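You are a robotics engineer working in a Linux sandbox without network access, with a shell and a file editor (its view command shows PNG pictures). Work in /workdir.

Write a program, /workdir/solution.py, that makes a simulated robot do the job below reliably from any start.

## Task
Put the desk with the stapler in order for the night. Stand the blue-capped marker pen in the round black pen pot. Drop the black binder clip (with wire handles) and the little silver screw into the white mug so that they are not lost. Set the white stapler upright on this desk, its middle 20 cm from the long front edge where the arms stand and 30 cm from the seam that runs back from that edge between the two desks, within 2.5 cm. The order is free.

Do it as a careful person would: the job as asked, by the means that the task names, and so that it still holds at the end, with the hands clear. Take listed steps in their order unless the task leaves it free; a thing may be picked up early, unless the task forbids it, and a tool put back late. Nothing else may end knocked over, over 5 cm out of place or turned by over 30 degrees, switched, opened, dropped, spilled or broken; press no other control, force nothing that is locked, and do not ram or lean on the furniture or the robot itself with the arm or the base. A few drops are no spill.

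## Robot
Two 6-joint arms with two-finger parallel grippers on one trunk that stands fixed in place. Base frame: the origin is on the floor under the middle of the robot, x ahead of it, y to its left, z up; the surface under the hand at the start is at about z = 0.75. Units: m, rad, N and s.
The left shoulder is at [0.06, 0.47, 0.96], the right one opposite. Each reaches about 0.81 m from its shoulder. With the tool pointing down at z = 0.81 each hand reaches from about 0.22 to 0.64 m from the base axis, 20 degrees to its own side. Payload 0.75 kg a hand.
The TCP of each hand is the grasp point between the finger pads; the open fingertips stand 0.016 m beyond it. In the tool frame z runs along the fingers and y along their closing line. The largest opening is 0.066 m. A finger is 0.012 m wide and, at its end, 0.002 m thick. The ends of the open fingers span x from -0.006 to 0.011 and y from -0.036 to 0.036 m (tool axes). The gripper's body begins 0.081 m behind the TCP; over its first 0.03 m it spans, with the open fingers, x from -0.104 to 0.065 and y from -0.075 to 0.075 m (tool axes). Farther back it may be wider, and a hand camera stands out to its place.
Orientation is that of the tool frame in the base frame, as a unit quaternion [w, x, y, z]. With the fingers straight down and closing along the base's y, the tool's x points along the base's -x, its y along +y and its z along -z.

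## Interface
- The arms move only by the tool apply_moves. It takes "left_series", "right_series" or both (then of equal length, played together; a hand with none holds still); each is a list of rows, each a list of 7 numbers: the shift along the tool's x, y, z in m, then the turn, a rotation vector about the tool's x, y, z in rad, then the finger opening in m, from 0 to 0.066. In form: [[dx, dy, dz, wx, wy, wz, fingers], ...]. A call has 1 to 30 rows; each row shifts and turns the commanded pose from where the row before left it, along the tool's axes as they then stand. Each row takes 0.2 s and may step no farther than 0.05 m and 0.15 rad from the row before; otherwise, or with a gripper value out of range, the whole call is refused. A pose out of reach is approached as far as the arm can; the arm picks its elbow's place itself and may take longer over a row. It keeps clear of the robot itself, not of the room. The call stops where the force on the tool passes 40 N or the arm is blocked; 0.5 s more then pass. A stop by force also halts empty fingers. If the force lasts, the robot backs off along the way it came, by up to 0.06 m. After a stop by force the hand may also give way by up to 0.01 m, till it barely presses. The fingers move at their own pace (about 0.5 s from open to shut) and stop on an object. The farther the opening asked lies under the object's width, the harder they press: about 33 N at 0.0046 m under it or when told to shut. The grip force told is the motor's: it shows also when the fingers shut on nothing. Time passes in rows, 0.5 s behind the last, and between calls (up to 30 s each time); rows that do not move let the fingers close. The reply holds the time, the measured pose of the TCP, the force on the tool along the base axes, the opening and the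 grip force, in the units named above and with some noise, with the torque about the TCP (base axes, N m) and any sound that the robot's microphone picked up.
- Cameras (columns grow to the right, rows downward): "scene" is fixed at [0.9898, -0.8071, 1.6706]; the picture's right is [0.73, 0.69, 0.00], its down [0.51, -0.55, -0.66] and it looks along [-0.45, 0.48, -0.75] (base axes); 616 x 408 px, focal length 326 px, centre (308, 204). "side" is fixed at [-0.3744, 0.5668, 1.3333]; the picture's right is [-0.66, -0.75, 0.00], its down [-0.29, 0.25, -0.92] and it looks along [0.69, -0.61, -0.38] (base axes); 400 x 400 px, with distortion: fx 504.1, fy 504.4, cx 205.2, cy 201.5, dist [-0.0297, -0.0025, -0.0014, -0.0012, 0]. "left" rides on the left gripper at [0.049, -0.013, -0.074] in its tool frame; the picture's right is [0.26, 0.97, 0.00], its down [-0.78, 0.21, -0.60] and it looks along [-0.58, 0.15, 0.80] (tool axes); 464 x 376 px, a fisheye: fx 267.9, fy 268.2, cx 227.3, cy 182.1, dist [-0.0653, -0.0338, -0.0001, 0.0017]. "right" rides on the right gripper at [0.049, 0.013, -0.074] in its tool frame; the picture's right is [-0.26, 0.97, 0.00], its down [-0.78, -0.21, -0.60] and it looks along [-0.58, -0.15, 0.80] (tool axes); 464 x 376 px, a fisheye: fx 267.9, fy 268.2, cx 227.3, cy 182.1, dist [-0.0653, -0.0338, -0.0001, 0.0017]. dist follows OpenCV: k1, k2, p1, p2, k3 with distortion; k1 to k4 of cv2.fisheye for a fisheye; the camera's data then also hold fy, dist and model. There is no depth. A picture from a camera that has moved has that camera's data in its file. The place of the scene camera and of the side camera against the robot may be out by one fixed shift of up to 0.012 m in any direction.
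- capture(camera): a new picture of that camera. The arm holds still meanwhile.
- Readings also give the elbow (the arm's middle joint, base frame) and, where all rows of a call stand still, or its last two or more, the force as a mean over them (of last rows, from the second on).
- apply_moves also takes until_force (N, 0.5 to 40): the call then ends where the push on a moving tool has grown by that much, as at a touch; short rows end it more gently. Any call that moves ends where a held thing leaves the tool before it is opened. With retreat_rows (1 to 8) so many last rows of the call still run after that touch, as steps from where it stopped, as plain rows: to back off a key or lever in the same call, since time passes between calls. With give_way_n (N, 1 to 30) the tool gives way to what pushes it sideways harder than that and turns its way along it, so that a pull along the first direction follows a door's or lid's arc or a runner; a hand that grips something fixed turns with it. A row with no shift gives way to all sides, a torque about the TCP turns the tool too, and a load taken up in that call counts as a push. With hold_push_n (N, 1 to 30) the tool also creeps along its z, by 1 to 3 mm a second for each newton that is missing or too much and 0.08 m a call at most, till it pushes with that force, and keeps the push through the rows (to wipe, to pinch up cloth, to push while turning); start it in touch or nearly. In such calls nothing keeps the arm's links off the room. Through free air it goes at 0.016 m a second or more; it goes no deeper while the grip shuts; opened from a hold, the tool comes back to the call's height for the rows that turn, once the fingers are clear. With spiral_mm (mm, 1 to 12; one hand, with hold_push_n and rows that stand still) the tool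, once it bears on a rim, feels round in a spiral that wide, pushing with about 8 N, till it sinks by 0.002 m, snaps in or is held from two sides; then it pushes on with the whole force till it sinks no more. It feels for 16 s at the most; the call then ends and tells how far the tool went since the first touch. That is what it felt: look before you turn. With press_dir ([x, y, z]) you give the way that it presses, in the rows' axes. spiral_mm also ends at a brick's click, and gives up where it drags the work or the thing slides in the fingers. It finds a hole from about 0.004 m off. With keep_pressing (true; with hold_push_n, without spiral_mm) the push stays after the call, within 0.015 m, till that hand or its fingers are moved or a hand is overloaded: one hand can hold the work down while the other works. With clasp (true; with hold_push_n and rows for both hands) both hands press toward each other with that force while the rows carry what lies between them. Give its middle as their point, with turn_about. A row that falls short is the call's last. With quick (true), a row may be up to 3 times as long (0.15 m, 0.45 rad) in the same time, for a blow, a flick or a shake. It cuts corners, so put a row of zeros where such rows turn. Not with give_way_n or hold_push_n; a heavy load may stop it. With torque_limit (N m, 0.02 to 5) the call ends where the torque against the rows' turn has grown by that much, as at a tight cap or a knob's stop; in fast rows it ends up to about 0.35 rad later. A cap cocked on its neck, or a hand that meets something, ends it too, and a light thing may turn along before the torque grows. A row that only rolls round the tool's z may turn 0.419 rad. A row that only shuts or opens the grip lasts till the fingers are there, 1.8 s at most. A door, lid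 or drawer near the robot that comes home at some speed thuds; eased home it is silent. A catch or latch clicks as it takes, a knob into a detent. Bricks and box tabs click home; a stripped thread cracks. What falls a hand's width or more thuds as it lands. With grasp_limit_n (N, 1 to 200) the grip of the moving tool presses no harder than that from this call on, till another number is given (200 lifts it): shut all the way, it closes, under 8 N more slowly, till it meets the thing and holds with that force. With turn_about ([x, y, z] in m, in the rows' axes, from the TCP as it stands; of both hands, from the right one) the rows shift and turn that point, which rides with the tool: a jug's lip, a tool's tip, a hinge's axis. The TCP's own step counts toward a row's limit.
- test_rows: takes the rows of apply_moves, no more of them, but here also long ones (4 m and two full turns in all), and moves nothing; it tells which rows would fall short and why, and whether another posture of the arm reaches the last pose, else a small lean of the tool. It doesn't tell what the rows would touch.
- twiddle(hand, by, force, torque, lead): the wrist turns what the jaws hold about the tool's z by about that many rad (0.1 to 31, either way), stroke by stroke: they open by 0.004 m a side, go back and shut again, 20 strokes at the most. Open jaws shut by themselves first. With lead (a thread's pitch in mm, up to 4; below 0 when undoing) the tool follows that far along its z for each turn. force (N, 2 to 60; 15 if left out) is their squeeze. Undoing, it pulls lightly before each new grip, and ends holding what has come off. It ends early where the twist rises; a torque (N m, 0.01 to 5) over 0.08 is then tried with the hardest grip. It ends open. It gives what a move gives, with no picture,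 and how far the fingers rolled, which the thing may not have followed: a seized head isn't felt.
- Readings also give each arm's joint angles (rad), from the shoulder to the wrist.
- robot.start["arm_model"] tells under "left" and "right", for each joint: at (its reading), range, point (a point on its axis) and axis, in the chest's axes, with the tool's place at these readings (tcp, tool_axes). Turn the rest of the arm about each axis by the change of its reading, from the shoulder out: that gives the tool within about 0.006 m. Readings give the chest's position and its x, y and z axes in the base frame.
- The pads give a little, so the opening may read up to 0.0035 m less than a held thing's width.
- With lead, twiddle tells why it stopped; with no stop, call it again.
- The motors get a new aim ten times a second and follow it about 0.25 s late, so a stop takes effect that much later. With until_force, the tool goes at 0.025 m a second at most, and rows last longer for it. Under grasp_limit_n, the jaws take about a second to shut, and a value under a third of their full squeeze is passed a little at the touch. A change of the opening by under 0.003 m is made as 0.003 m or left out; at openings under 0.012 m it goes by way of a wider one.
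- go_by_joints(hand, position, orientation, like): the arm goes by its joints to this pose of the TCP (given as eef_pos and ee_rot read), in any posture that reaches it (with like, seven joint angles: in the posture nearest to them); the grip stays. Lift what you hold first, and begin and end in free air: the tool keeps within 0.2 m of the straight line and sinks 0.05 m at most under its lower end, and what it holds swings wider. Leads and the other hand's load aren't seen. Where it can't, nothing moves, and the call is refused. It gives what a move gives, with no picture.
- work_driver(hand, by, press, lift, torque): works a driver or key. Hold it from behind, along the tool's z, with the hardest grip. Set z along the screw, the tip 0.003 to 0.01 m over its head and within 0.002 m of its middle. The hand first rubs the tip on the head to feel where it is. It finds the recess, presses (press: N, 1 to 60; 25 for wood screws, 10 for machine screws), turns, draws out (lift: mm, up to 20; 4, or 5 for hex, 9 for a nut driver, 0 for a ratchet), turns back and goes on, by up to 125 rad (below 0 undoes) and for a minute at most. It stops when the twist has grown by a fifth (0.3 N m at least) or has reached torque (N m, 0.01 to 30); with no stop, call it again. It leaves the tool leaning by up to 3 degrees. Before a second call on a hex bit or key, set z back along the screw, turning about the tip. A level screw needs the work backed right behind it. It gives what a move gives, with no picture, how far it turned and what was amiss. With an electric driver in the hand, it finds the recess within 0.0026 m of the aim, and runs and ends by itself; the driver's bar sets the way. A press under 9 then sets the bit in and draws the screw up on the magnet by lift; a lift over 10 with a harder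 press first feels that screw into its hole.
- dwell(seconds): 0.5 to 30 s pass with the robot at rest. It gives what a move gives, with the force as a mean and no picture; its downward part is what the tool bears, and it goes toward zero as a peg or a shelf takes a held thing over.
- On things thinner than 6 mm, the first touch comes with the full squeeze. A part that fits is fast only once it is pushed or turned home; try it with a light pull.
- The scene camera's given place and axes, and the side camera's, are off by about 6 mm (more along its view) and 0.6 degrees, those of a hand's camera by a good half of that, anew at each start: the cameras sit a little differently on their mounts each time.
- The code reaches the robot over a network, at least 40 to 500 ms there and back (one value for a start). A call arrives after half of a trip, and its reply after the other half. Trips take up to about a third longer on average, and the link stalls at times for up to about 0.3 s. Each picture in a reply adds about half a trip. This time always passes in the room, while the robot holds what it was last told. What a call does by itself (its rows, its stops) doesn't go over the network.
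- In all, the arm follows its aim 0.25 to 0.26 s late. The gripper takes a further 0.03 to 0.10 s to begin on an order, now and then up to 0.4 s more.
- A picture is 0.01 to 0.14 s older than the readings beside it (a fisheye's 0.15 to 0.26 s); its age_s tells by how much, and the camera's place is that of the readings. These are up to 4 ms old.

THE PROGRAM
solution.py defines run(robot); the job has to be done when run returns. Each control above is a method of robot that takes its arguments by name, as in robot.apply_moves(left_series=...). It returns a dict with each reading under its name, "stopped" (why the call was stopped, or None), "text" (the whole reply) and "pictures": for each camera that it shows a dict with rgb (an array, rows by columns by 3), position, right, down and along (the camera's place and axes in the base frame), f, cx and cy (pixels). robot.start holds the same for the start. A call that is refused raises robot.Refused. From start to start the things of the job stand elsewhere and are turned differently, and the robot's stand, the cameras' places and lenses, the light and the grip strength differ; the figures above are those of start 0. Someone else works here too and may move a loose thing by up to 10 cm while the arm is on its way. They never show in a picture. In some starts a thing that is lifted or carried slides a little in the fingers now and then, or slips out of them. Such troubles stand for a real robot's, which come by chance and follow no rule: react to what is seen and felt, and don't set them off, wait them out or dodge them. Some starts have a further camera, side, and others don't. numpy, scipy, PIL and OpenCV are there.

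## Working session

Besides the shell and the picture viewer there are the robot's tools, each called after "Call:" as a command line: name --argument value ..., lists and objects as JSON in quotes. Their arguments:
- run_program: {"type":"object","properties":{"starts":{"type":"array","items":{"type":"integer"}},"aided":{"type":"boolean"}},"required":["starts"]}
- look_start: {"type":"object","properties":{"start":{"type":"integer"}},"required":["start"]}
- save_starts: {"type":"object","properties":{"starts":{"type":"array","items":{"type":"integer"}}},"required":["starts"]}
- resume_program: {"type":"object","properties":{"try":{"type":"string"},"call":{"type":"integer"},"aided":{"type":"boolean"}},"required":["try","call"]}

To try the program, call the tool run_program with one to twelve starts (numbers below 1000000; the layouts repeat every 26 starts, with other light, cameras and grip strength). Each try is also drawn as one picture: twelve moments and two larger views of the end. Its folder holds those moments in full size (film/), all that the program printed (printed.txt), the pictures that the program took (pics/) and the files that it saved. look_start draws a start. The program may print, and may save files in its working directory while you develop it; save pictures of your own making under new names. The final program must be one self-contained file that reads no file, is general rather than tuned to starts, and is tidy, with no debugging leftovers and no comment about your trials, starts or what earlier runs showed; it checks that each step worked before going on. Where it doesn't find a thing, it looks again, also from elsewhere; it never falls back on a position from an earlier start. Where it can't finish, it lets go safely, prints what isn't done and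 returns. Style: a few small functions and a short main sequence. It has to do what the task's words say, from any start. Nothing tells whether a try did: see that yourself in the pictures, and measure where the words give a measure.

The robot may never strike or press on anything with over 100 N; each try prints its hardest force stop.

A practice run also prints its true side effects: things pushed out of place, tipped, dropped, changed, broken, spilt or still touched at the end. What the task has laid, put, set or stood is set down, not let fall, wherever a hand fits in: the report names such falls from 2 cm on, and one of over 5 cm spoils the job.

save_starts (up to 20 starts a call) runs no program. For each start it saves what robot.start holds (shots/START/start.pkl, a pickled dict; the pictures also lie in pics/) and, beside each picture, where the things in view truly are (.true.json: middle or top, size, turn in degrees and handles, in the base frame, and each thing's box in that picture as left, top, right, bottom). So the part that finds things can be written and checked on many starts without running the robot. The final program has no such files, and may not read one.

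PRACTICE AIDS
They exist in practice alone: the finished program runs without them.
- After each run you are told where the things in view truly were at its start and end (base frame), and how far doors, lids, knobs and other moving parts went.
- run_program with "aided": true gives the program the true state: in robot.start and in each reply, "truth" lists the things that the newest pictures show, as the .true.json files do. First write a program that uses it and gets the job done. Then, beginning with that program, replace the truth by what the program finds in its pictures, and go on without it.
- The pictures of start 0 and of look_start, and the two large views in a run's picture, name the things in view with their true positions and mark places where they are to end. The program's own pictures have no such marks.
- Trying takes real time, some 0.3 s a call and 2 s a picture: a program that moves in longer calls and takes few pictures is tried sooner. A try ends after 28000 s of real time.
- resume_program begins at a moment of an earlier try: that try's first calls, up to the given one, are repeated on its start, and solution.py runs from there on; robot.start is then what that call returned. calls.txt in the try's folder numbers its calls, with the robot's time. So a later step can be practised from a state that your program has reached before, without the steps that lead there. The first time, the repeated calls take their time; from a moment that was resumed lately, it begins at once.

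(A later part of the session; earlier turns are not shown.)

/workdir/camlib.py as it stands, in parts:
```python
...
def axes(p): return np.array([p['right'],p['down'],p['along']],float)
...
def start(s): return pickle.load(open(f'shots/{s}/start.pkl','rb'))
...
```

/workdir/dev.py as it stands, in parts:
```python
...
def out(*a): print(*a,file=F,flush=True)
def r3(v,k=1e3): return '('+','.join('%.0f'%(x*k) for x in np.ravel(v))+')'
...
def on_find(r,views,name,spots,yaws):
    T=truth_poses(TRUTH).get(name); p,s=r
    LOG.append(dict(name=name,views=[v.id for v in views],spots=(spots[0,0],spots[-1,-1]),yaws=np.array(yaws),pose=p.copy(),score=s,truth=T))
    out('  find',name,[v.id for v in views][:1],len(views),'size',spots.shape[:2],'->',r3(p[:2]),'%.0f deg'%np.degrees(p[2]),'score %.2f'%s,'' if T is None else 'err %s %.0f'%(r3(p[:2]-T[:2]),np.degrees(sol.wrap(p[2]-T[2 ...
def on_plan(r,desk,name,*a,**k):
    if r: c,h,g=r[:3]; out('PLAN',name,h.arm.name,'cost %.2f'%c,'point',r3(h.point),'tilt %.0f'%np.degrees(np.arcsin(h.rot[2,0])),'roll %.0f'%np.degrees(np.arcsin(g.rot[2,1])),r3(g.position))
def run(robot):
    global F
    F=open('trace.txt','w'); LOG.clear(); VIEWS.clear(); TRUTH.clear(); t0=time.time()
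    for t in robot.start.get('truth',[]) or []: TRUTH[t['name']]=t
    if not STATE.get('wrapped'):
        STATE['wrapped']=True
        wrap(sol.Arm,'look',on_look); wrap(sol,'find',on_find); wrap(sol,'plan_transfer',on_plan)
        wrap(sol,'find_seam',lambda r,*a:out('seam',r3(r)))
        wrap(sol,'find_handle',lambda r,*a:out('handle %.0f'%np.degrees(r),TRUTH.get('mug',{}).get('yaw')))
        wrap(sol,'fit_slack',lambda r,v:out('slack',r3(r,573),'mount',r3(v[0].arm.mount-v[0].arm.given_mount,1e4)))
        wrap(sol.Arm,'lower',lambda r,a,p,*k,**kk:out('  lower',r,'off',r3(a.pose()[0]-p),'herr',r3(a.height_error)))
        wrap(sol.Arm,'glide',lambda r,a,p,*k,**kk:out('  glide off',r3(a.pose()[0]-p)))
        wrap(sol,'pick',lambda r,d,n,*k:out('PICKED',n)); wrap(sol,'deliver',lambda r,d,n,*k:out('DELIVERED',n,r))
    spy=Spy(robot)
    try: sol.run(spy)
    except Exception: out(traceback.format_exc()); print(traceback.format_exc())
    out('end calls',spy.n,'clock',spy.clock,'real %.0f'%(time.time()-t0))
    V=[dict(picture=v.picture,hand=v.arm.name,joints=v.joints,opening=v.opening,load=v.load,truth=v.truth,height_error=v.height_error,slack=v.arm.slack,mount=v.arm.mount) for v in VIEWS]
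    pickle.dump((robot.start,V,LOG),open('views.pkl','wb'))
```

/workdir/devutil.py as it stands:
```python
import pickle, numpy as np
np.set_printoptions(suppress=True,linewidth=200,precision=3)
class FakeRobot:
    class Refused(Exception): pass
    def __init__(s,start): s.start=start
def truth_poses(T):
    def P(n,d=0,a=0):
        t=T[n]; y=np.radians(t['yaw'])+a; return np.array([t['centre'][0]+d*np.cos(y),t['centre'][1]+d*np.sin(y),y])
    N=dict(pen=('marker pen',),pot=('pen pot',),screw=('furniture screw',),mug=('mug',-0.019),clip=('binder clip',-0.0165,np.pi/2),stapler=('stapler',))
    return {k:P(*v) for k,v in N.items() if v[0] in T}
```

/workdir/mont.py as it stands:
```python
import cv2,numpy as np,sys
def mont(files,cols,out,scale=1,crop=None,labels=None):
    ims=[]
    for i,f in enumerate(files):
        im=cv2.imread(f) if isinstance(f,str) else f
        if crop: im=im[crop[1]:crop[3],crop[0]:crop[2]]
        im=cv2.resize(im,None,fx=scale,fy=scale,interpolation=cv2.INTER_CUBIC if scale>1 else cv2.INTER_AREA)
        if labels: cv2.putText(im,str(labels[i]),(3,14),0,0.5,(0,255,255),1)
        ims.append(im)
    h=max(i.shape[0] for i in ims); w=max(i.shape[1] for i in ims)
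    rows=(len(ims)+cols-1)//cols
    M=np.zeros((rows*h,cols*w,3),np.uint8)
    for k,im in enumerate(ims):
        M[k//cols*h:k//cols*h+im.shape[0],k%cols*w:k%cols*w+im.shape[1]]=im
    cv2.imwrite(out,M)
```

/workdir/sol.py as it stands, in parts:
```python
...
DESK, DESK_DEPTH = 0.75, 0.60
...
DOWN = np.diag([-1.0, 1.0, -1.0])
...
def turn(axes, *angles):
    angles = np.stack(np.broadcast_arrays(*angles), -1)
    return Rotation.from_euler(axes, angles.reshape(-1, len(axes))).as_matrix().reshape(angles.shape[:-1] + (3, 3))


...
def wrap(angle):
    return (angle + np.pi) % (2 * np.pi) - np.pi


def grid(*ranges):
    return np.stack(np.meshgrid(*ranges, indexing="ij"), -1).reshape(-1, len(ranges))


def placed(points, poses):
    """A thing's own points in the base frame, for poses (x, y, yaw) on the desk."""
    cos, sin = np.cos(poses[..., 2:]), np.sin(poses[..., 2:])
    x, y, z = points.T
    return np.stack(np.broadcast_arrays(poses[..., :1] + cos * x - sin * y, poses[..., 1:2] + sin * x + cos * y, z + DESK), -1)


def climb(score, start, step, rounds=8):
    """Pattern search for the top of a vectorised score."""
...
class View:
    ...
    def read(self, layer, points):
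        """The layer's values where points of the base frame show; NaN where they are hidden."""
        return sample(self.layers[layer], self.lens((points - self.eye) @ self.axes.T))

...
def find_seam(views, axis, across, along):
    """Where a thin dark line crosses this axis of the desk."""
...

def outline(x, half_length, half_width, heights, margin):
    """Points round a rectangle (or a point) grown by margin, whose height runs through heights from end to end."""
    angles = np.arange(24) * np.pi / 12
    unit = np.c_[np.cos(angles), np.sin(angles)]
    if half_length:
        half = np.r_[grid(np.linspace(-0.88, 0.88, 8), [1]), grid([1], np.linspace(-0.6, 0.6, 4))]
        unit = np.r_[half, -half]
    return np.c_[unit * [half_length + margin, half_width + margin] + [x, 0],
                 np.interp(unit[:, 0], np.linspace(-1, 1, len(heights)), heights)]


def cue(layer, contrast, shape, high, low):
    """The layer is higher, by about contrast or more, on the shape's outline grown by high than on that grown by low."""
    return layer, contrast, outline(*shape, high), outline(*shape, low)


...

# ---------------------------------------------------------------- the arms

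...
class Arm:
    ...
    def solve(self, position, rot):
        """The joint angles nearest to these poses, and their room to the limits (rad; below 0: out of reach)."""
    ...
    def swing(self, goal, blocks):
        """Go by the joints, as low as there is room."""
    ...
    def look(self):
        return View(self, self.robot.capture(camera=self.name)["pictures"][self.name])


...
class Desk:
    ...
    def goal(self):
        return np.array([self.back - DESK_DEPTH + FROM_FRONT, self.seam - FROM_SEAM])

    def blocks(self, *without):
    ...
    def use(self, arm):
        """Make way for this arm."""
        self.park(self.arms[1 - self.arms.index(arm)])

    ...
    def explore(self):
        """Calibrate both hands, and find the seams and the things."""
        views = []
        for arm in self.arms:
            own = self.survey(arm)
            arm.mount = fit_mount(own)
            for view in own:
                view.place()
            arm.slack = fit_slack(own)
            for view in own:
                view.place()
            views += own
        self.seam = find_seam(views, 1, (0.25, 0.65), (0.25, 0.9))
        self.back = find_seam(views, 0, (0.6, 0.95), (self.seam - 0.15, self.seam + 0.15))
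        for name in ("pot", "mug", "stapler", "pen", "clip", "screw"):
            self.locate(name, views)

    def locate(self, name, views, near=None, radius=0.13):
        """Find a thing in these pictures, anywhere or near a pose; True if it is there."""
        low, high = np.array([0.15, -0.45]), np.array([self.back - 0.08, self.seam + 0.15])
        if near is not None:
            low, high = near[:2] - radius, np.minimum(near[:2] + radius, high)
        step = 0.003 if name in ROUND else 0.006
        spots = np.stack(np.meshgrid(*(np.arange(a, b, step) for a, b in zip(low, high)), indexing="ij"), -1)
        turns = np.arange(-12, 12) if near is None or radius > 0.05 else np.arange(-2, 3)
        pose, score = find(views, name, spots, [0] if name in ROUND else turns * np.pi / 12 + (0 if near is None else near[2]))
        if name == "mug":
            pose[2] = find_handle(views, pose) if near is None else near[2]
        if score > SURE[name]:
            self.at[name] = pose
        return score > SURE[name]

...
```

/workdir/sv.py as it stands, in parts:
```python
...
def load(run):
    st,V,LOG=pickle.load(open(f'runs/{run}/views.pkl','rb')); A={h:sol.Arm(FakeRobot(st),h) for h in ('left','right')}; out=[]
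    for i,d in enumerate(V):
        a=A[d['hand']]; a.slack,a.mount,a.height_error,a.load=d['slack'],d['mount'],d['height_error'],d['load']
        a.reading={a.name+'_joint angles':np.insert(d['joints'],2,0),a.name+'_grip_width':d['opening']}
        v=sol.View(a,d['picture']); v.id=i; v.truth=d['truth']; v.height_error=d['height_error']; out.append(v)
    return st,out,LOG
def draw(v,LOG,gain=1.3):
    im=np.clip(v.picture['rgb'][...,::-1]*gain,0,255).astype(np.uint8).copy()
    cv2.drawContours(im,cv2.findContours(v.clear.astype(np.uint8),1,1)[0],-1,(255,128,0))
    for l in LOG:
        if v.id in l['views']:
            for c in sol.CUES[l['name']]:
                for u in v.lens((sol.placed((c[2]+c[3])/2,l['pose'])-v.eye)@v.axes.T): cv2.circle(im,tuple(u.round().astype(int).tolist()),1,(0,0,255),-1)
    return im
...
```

View /workdir/v/a.png

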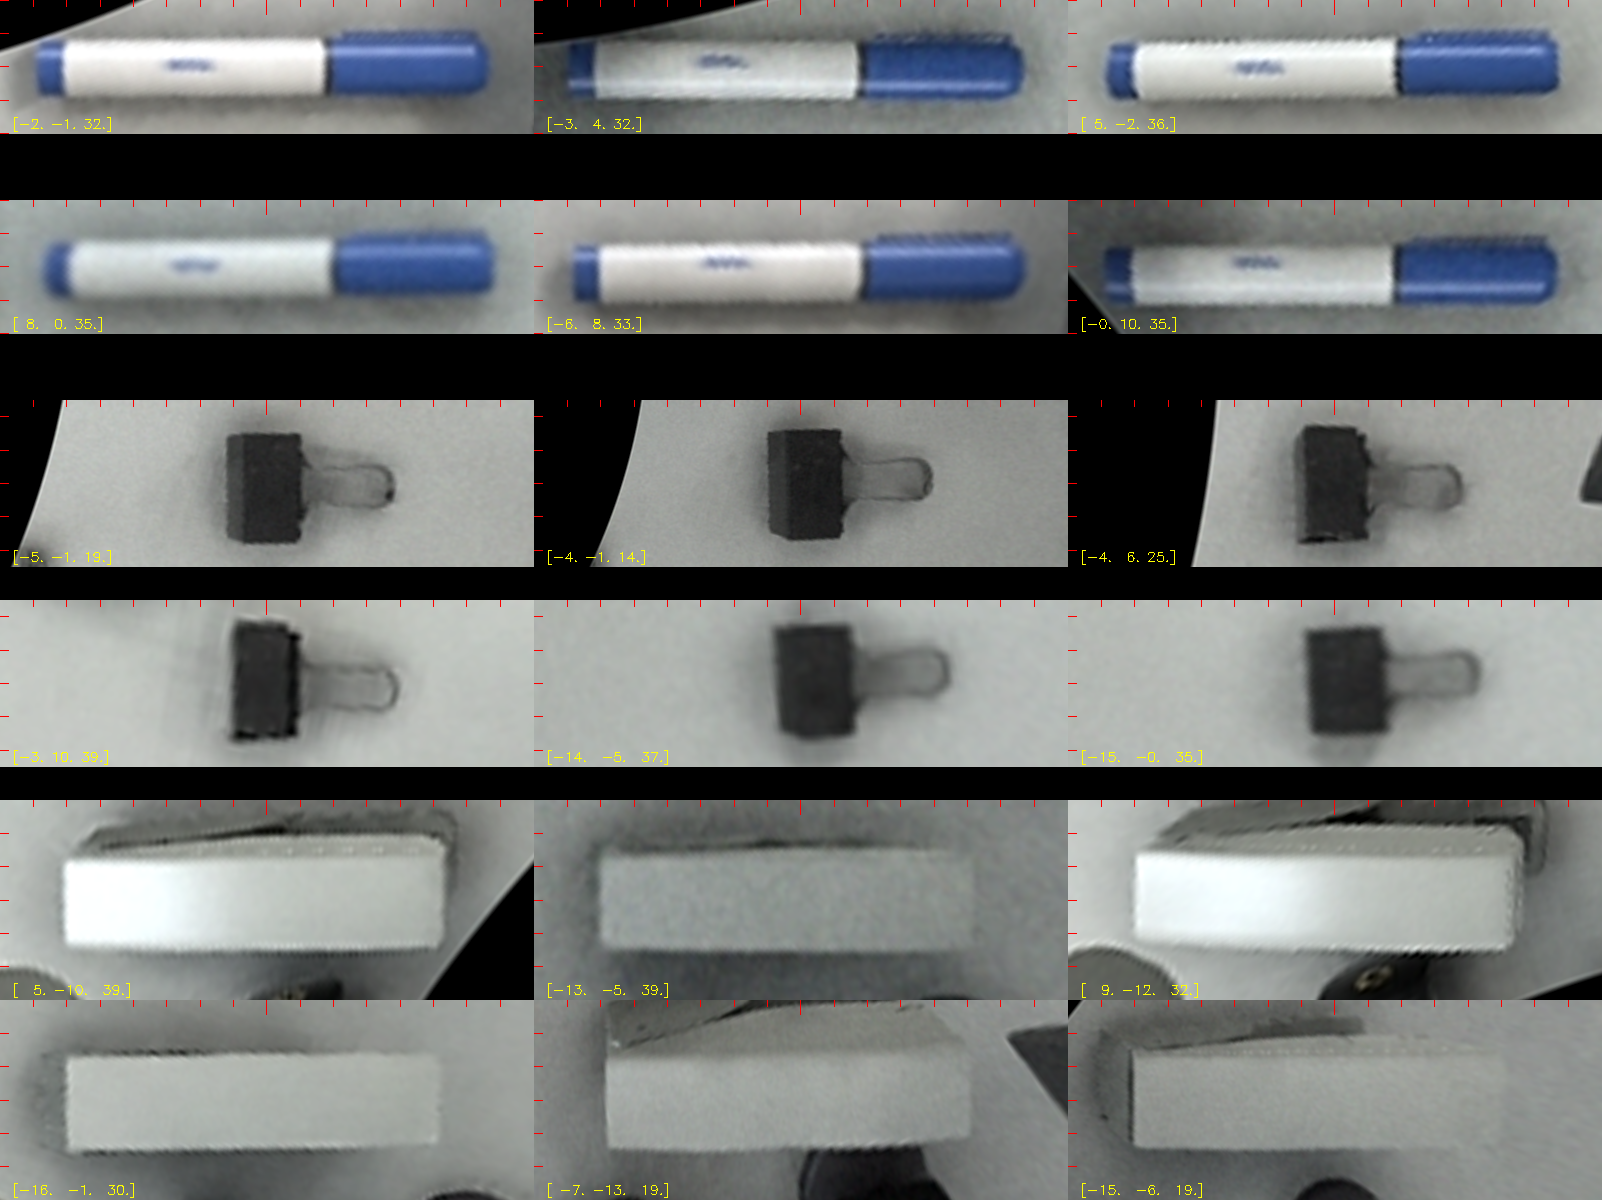

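```bash
cd /workdir && python - <<'EOF'
s=open('sol.py').read()
a=s.index('def outline(x, half_length'); b=s.index('# ---------------------------------------------------------------- the arms')
s=s[:a]+'''def cue(layer, contrast, corners, high, low, count=3):
    """The layer is higher, by about contrast or more, at a margin high outside an outline than at a margin low.

    The corners (x, y, top, foot) give one half of the outline, from the rear to the front. It is seen at the height
    foot where its side faces the camera, elsewhere at the height top."""
    corners = np.array(corners, float)
    spots = np.linspace(corners[:-1], corners[1:], 2 * count + 1)[1::2].reshape(-1, 4)
    outward = np.tile(np.diff(corners, axis=0)[:, [1, 0]] * [-1, 1], (count, 1))
    outward /= np.linalg.norm(outward, axis=1, keepdims=True)
    return Cue(layer, contrast, np.r_[spots, spots * [1, -1, 1, 1]], np.r_[outward, outward * [1, -1]], (high, low))


def ring(layer, contrast, height, high, low):
    angles = np.arange(24) * np.pi / 12
    return Cue(layer, contrast, np.tile([0, 0, height, height], (24, 1)), np.c_[np.cos(angles), np.sin(angles)], (high, low))


Cue = namedtuple("Cue", "layer contrast spots outward margins")
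CAP = [(0.019, 0, 0.02, 0.02), (0.019, 0.009, 0.011, 0.008), (0.067, 0.009, 0.011, 0.007), (0.067, 0, 0.018, 0)]
BARREL = [(-0.06, 0, 0.02, 0.02), (-0.06, 0.0085, 0.01, 0.009), (0.019, 0.0085, 0.01, 0.009), (0.019, 0, 0.02, 0.02)]
JAWS = [(-0.01, 0, 0.016, 0), (-0.01, 0.016, 0.016, 0), (0.009, 0.016, 0.009, 0.005), (0.009, 0.006, 0.009, 0.005)]
WIRES = [(0.016, 0.006, 0.005, 0.005), (0.037, 0.006, 0.005, 0.005), (0.037, 0, 0.005, 0.005)]
LID = [(-0.06, 0, 0.029, 0.029), (-0.06, 0.014, 0.029, 0.029), (-0.03, 0.014, 0.041, 0.041), (0, 0.014, 0.05, 0.05),
       (0.052, 0.014, 0.059, 0.059), (0.052, 0, 0.059, 0.059)]
HANDLE = [(0.047, 0.006, 0.083, 0.083), (0.062, 0.006, 0.081, 0.081), (0.075, 0.006, 0.066, 0.066)]
CUES = {
    "pen": [cue("blue", 0.4, CAP, -0.003, 0.004), cue("blue", 0.4, CAP, -0.007, 0.008), cue("grey", 0.1, BARREL, -0.004, 0.003)],
    "clip": [cue("grey", 0.5, JAWS, 0.003, -0.003), cue("grey", 0.7, JAWS, 0.011, -0.006), cue("grey", 0.1, WIRES, 0.007, -0.001)],
    "screw": [ring("busy", 0.8, 0.006, 0.005, 0.012), ring("busy", 0.8, 0.006, 0.003, 0.017)],
    "stapler": [cue("grey", 0.06, LID, -0.002, 0.002), cue("grey", 0.12, LID, -0.006, 0.006)],
    "mug": [ring("grey", 0.15, 0.095, 0.037, 0.032), ring("grey", 0.3, 0.095, 0.037, 0.02)],
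    "handle": [cue("grey", 0.15, HANDLE, -0.004, 0.005)],
    "pot": [ring("grey", 0.4, 0.096, 0.045, 0.038), ring("grey", 0.6, 0.004, 0.046, 0.032)],
}
ROUND = ("screw", "mug", "pot")
SURE = {"pen": 0.4, "clip": 0.3, "screw": 0.4, "stapler": 0.3, "mug": 0.4, "pot": 0.3}


def likeness(view, name, poses):
    """How well the picture agrees with the thing at each pose (x, y, yaw), and how far that counts."""
    sight = view.eye - placed(np.zeros((1, 3)), poses)[:, 0]
    eye = placed(sight[:, None], poses * [0, 0, -1])[..., :2]
    scores, shown = [], []
    for layer, contrast, spots, outward, margins in CUES[name]:
        heights = np.where(((eye - spots[:, :2]) * outward).sum(-1) > 0, spots[:, 3], spots[:, 2])
        high, low = (view.read(layer, placed(np.dstack(np.broadcast_arrays(*(spots[:, :2] + margin * outward).T, heights)), poses))
                     for margin in margins)
        votes = np.tanh((high - low) / contrast)
        count = np.isfinite(votes).sum(1).clip(1)
        mean = np.nansum(votes, 1) / count
        scores.append(mean - 0.6 * np.sqrt(np.nansum((votes - mean[:, None]) ** 2, 1) / count))
        shown.append(count / len(spots))
    nearness = np.minimum(0.35 / np.linalg.norm(sight, axis=1), 1) ** 3
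    return np.mean(scores, 0), np.clip((np.min(shown, 0) - 0.25) / 0.5, 0, 1) * nearness


def find(views, name, spots, yaws):
    """Of a grid of spots and some yaws, the pose that the pictures agree with best, refined, and how well they do."""
    poses = np.insert(spots, 2, 0, -1)
    total, weights = np.zeros((2, len(yaws)) + spots.shape[:2])
    slop = 3 if len(views) > 1 else 1
    for view in views:
        sight = np.insert(spots, 2, DESK + CUES[name][0].spots[:, 2].mean(), -1) - view.eye
        near = np.linalg.norm(sight, axis=-1).clip(0, 0.6) < sight @ view.axes[2] / 0.6
        near &= np.linalg.norm(sight, axis=-1) < 0.6
        for k, yaw in enumerate(yaws):
            score, weight = np.zeros((2,) + near.shape)
            score[near], weight[near] = likeness(view, name, poses[near] + [0, 0, yaw])
            total[k] += maximum_filter(score * weight, slop)
            weights[k] += maximum_filter(weight, slop)
    scores, found = total / (weights + 0.3), []
    for _ in range(6):
        k, i, j = np.unravel_index(scores.argmax(), scores.shape)
        scores[np.cos(yaws - yaws[k]) > 0.8, max(i - 3, 0):i + 4, max(j - 3, 0):j + 4] = -1
        found.append(refine(views, name, poses[i, j] + [0, 0, yaws[k]]))
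    return max(found, key=lambda pair: pair[1])


def refine(views, name, start):
    """Fit the thing in each picture by itself, from this pose on; the mean pose and score."""
    fits = [(start, 0, 0.1)]
    for view in views:
        if likeness(view, name, start[None])[1][0] > 0.1:
            pose, score = climb(lambda poses: likeness(view, name, poses)[0], start, [0.003, 0.003, 0.1 * (name not in ROUND)])
            fits.append((pose, score, likeness(view, name, pose[None])[1][0]))
    poses, scores, weights = map(np.array, zip(*fits))
    return np.average(poses, 0, weights * scores.clip(0.01) ** 2), np.average(scores, 0, weights)


def find_handle(views, mug):
    poses = grid(mug[:1], mug[1:2], np.arange(-np.pi, np.pi, 0.05))
    votes = sum(np.prod(likeness(view, "handle", poses), 0) for view in views)
    return poses[gaussian_filter1d(votes, 2, mode="wrap").argmax(), 2]


'''+s[b:]
s=s.replace("    x, y, z = points.T\n    return np.stack(np.broadcast_arrays(poses","    x, y, z = np.moveaxis(points, -1, 0)\n    return np.stack(np.broadcast_arrays(poses")
s=s.replace("find(views, name, spots, [0] if name in ROUND else","find(views, name, spots, np.zeros(1) if name in ROUND else")
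s=s.replace('''        self.seam = find_seam(views, 1, (0.25, 0.65), (0.25, 0.9))
        self.back = find_seam(views, 0, (0.6, 0.95), (self.seam - 0.15, self.seam + 0.15))
        for name in ("pot", "mug", "stapler", "pen", "clip", "screw"):
            self.locate(name, views)
''','''        self.seam = find_seam(views, 1, (0.25, 0.65), (0.25, 0.9))
        self.back = find_seam(views, 0, (0.6, 0.95), (self.seam - 0.15, self.seam + 0.15))
        for name in ("pot", "mug", "stapler", "pen", "clip", "screw"):
            self.locate(name, views)
        self.measure_seams()

    def measure_seams(self):
        """Look at the seams from straight above, where the hand's errors matter least."""
        arm, views = self.arms[0], []
        self.use(arm)
        for x, y, yaw, tilt in ((self.back - 0.03, self.seam, np.pi, 0.7), (self.goal()[0], self.seam - 0.02, -np.pi / 2, 0.3)):
            arm.swing(arm.solve(np.array([x, y, 0.91]), turn("ZY", yaw, tilt) @ DOWN)[0], self.blocks())
            views.append(arm.look())
        self.seam = find_seam(views, 1, (self.seam - 0.04, self.seam + 0.04), (0.25, self.back))
        self.back = find_seam(views, 0, (self.back - 0.04, self.back + 0.04), (self.seam - 0.12, self.seam + 0.12))
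''')
s=s.replace("(self.back - 0.03, self.seam, np.pi, 0.7)","(self.back - 0.03, self.seam, 2.6, 0.7)")
open('sol.py','w').write(s)
d=open('dev.py').read()
d=d.replace("def on_plan(",'''def assisted(find):
    def f(views,name,spots,yaws):
        r=find(views,name,spots,yaws); on_find(r,views,name,spots,yaws); T=truth_poses(TRUTH).get(name)
        if ASSIST and T is not None and np.all(T[:2]>spots[0,0]-0.01) and np.all(T[:2]<spots[-1,-1]+0.01):
            if name in sol.ROUND: T[2]=0
            if r[1]<=sol.SURE[name] or np.linalg.norm(r[0][:2]-T[:2])>0.02 or abs(sol.wrap(r[0][2]-T[2]))>0.4:
                p,s=sol.refine(views,name,T); out('  ASSIST',name,'%.2f'%s,r3(p[:2]-T[:2])); return (p if s>0.25 else T),1
        return r
    return f
ASSIST=True
def on_plan(''').replace("wrap(sol,'find',on_find);","sol.find=assisted(sol.find);")
open('dev.py','w').write(d)
v=open('sv.py').read()
v=v.replace("sol.placed((c[2]+c[3])/2,l['pose'])","sol.placed(np.c_[c.spots[:,:2]+c.outward*(c.margins[0] if l['name'] in sol.ROUND else 0),c.spots[:,2]],l['pose'])")
open('sv.py','w').write(v)
EOF
cat > t10.py <<'EOF'
import sv,sol,sys,time
from devutil import *
st,V,LOG=sv.load(sys.argv[1])
for l in LOG:
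    n=l['name']; step=0.003 if n in sol.ROUND else 0.006; lo,hi=l['spots']
    spots=np.stack(np.meshgrid(*(np.arange(a,b+1e-6,step) for a,b in zip(lo,hi)),indexing='ij'),-1); t=time.time()
    vs=[V[i] for i in l['views']]; p,s=sol.find(vs,n,spots,l['yaws'])
    print(n,l['views'][0],len(vs),spots.shape[:2],'%.2f'%s,((p-l['truth'])[:2]*1e3).round(),'%.0f'%np.degrees(sol.wrap(p[2]-l['truth'][2])),'%.1fs'%(time.time()-t), np.degrees(sol.find_handle(vs,p)-l['truth'][2]).round() if n=='mug' and len(vs)>1 else '')
EOF
python t10.py 006_start1
```

```text
pot 0 10 (178, 353) 0.65 [-2.  0.] -90 2.2s 
mug 0 10 (178, 353) 0.89 [0. 6.] 12 2.1s 4.0
stapler 0 10 (89, 177) 0.81 [-1.  5.] 0 13.0s 
pen 0 10 (89, 177) 0.81 [1. 1.] -0 12.4s 
clip 0 10 (89, 177) 0.88 [3. 4.] 1 11.1s 
screw 0 10 (178, 353) 0.86 [-1.  5.] 28 2.3s 
pen 10 1 (9, 9) 0.65 [3. 1.] -0 0.1s 
pen 11 1 (9, 9) 0.59 [3. 2.] -0 0.0s 
pen 12 1 (9, 9) 0.40 [2. 1.] 1 0.0s 
pen 12 1 (44, 44) 0.45 [27. 36.] -178 0.3s 
clip 13 1 (9, 9) 0.87 [2. 3.] 1 0.0s 
clip 14 1 (9, 9) 0.86 [-0.  3.] 1 0.1s 
clip 15 1 (9, 9) 0.84 [1. 4.] 1 0.0s 
mug 16 1 (17, 17) 0.80 [0. 7.] 12 0.0s 
mug 17 1 (17, 17) 0.17 [-34.   8.] 12 0.0s 
mug 17 1 (87, 87) 0.19 [ 94. -31.] 12 0.1s 
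mug 18 5 (178, 353) 0.80 [0. 7.] 12 1.1s 1.0
mug 23 1 (17, 17) 0.79 [0. 4.] 12 0.0s 
screw 28 1 (17, 17) 0.79 [3. 7.] 28 0.0s 
screw 29 1 (17, 17) 0.73 [3. 5.] 28 0.0s 
screw 30 1 (17, 17) 0.60 [5. 6.] 28 0.0s 
mug 31 1 (17, 17) 0.79 [2. 7.] 12 0.0s 
stapler 36 1 (9, 9) 0.47 [-2.  6.] 0 0.0s 
stapler 36 1 (33, 44) 0.47 [-2.  6.] 0 0.2s 
stapler 37 1 (9, 9) 0.33 [-7. 38.] -177 0.0s 
stapler 38 1 (9, 9) 0.41 [-33.  25.] -175 0.0s 
stapler 38 1 (34, 44) 0.39 [-11.  89.] -163 0.2s 
stapler 39 5 (89, 177) 0.82 [-0.  9.] -0 6.9s 
```

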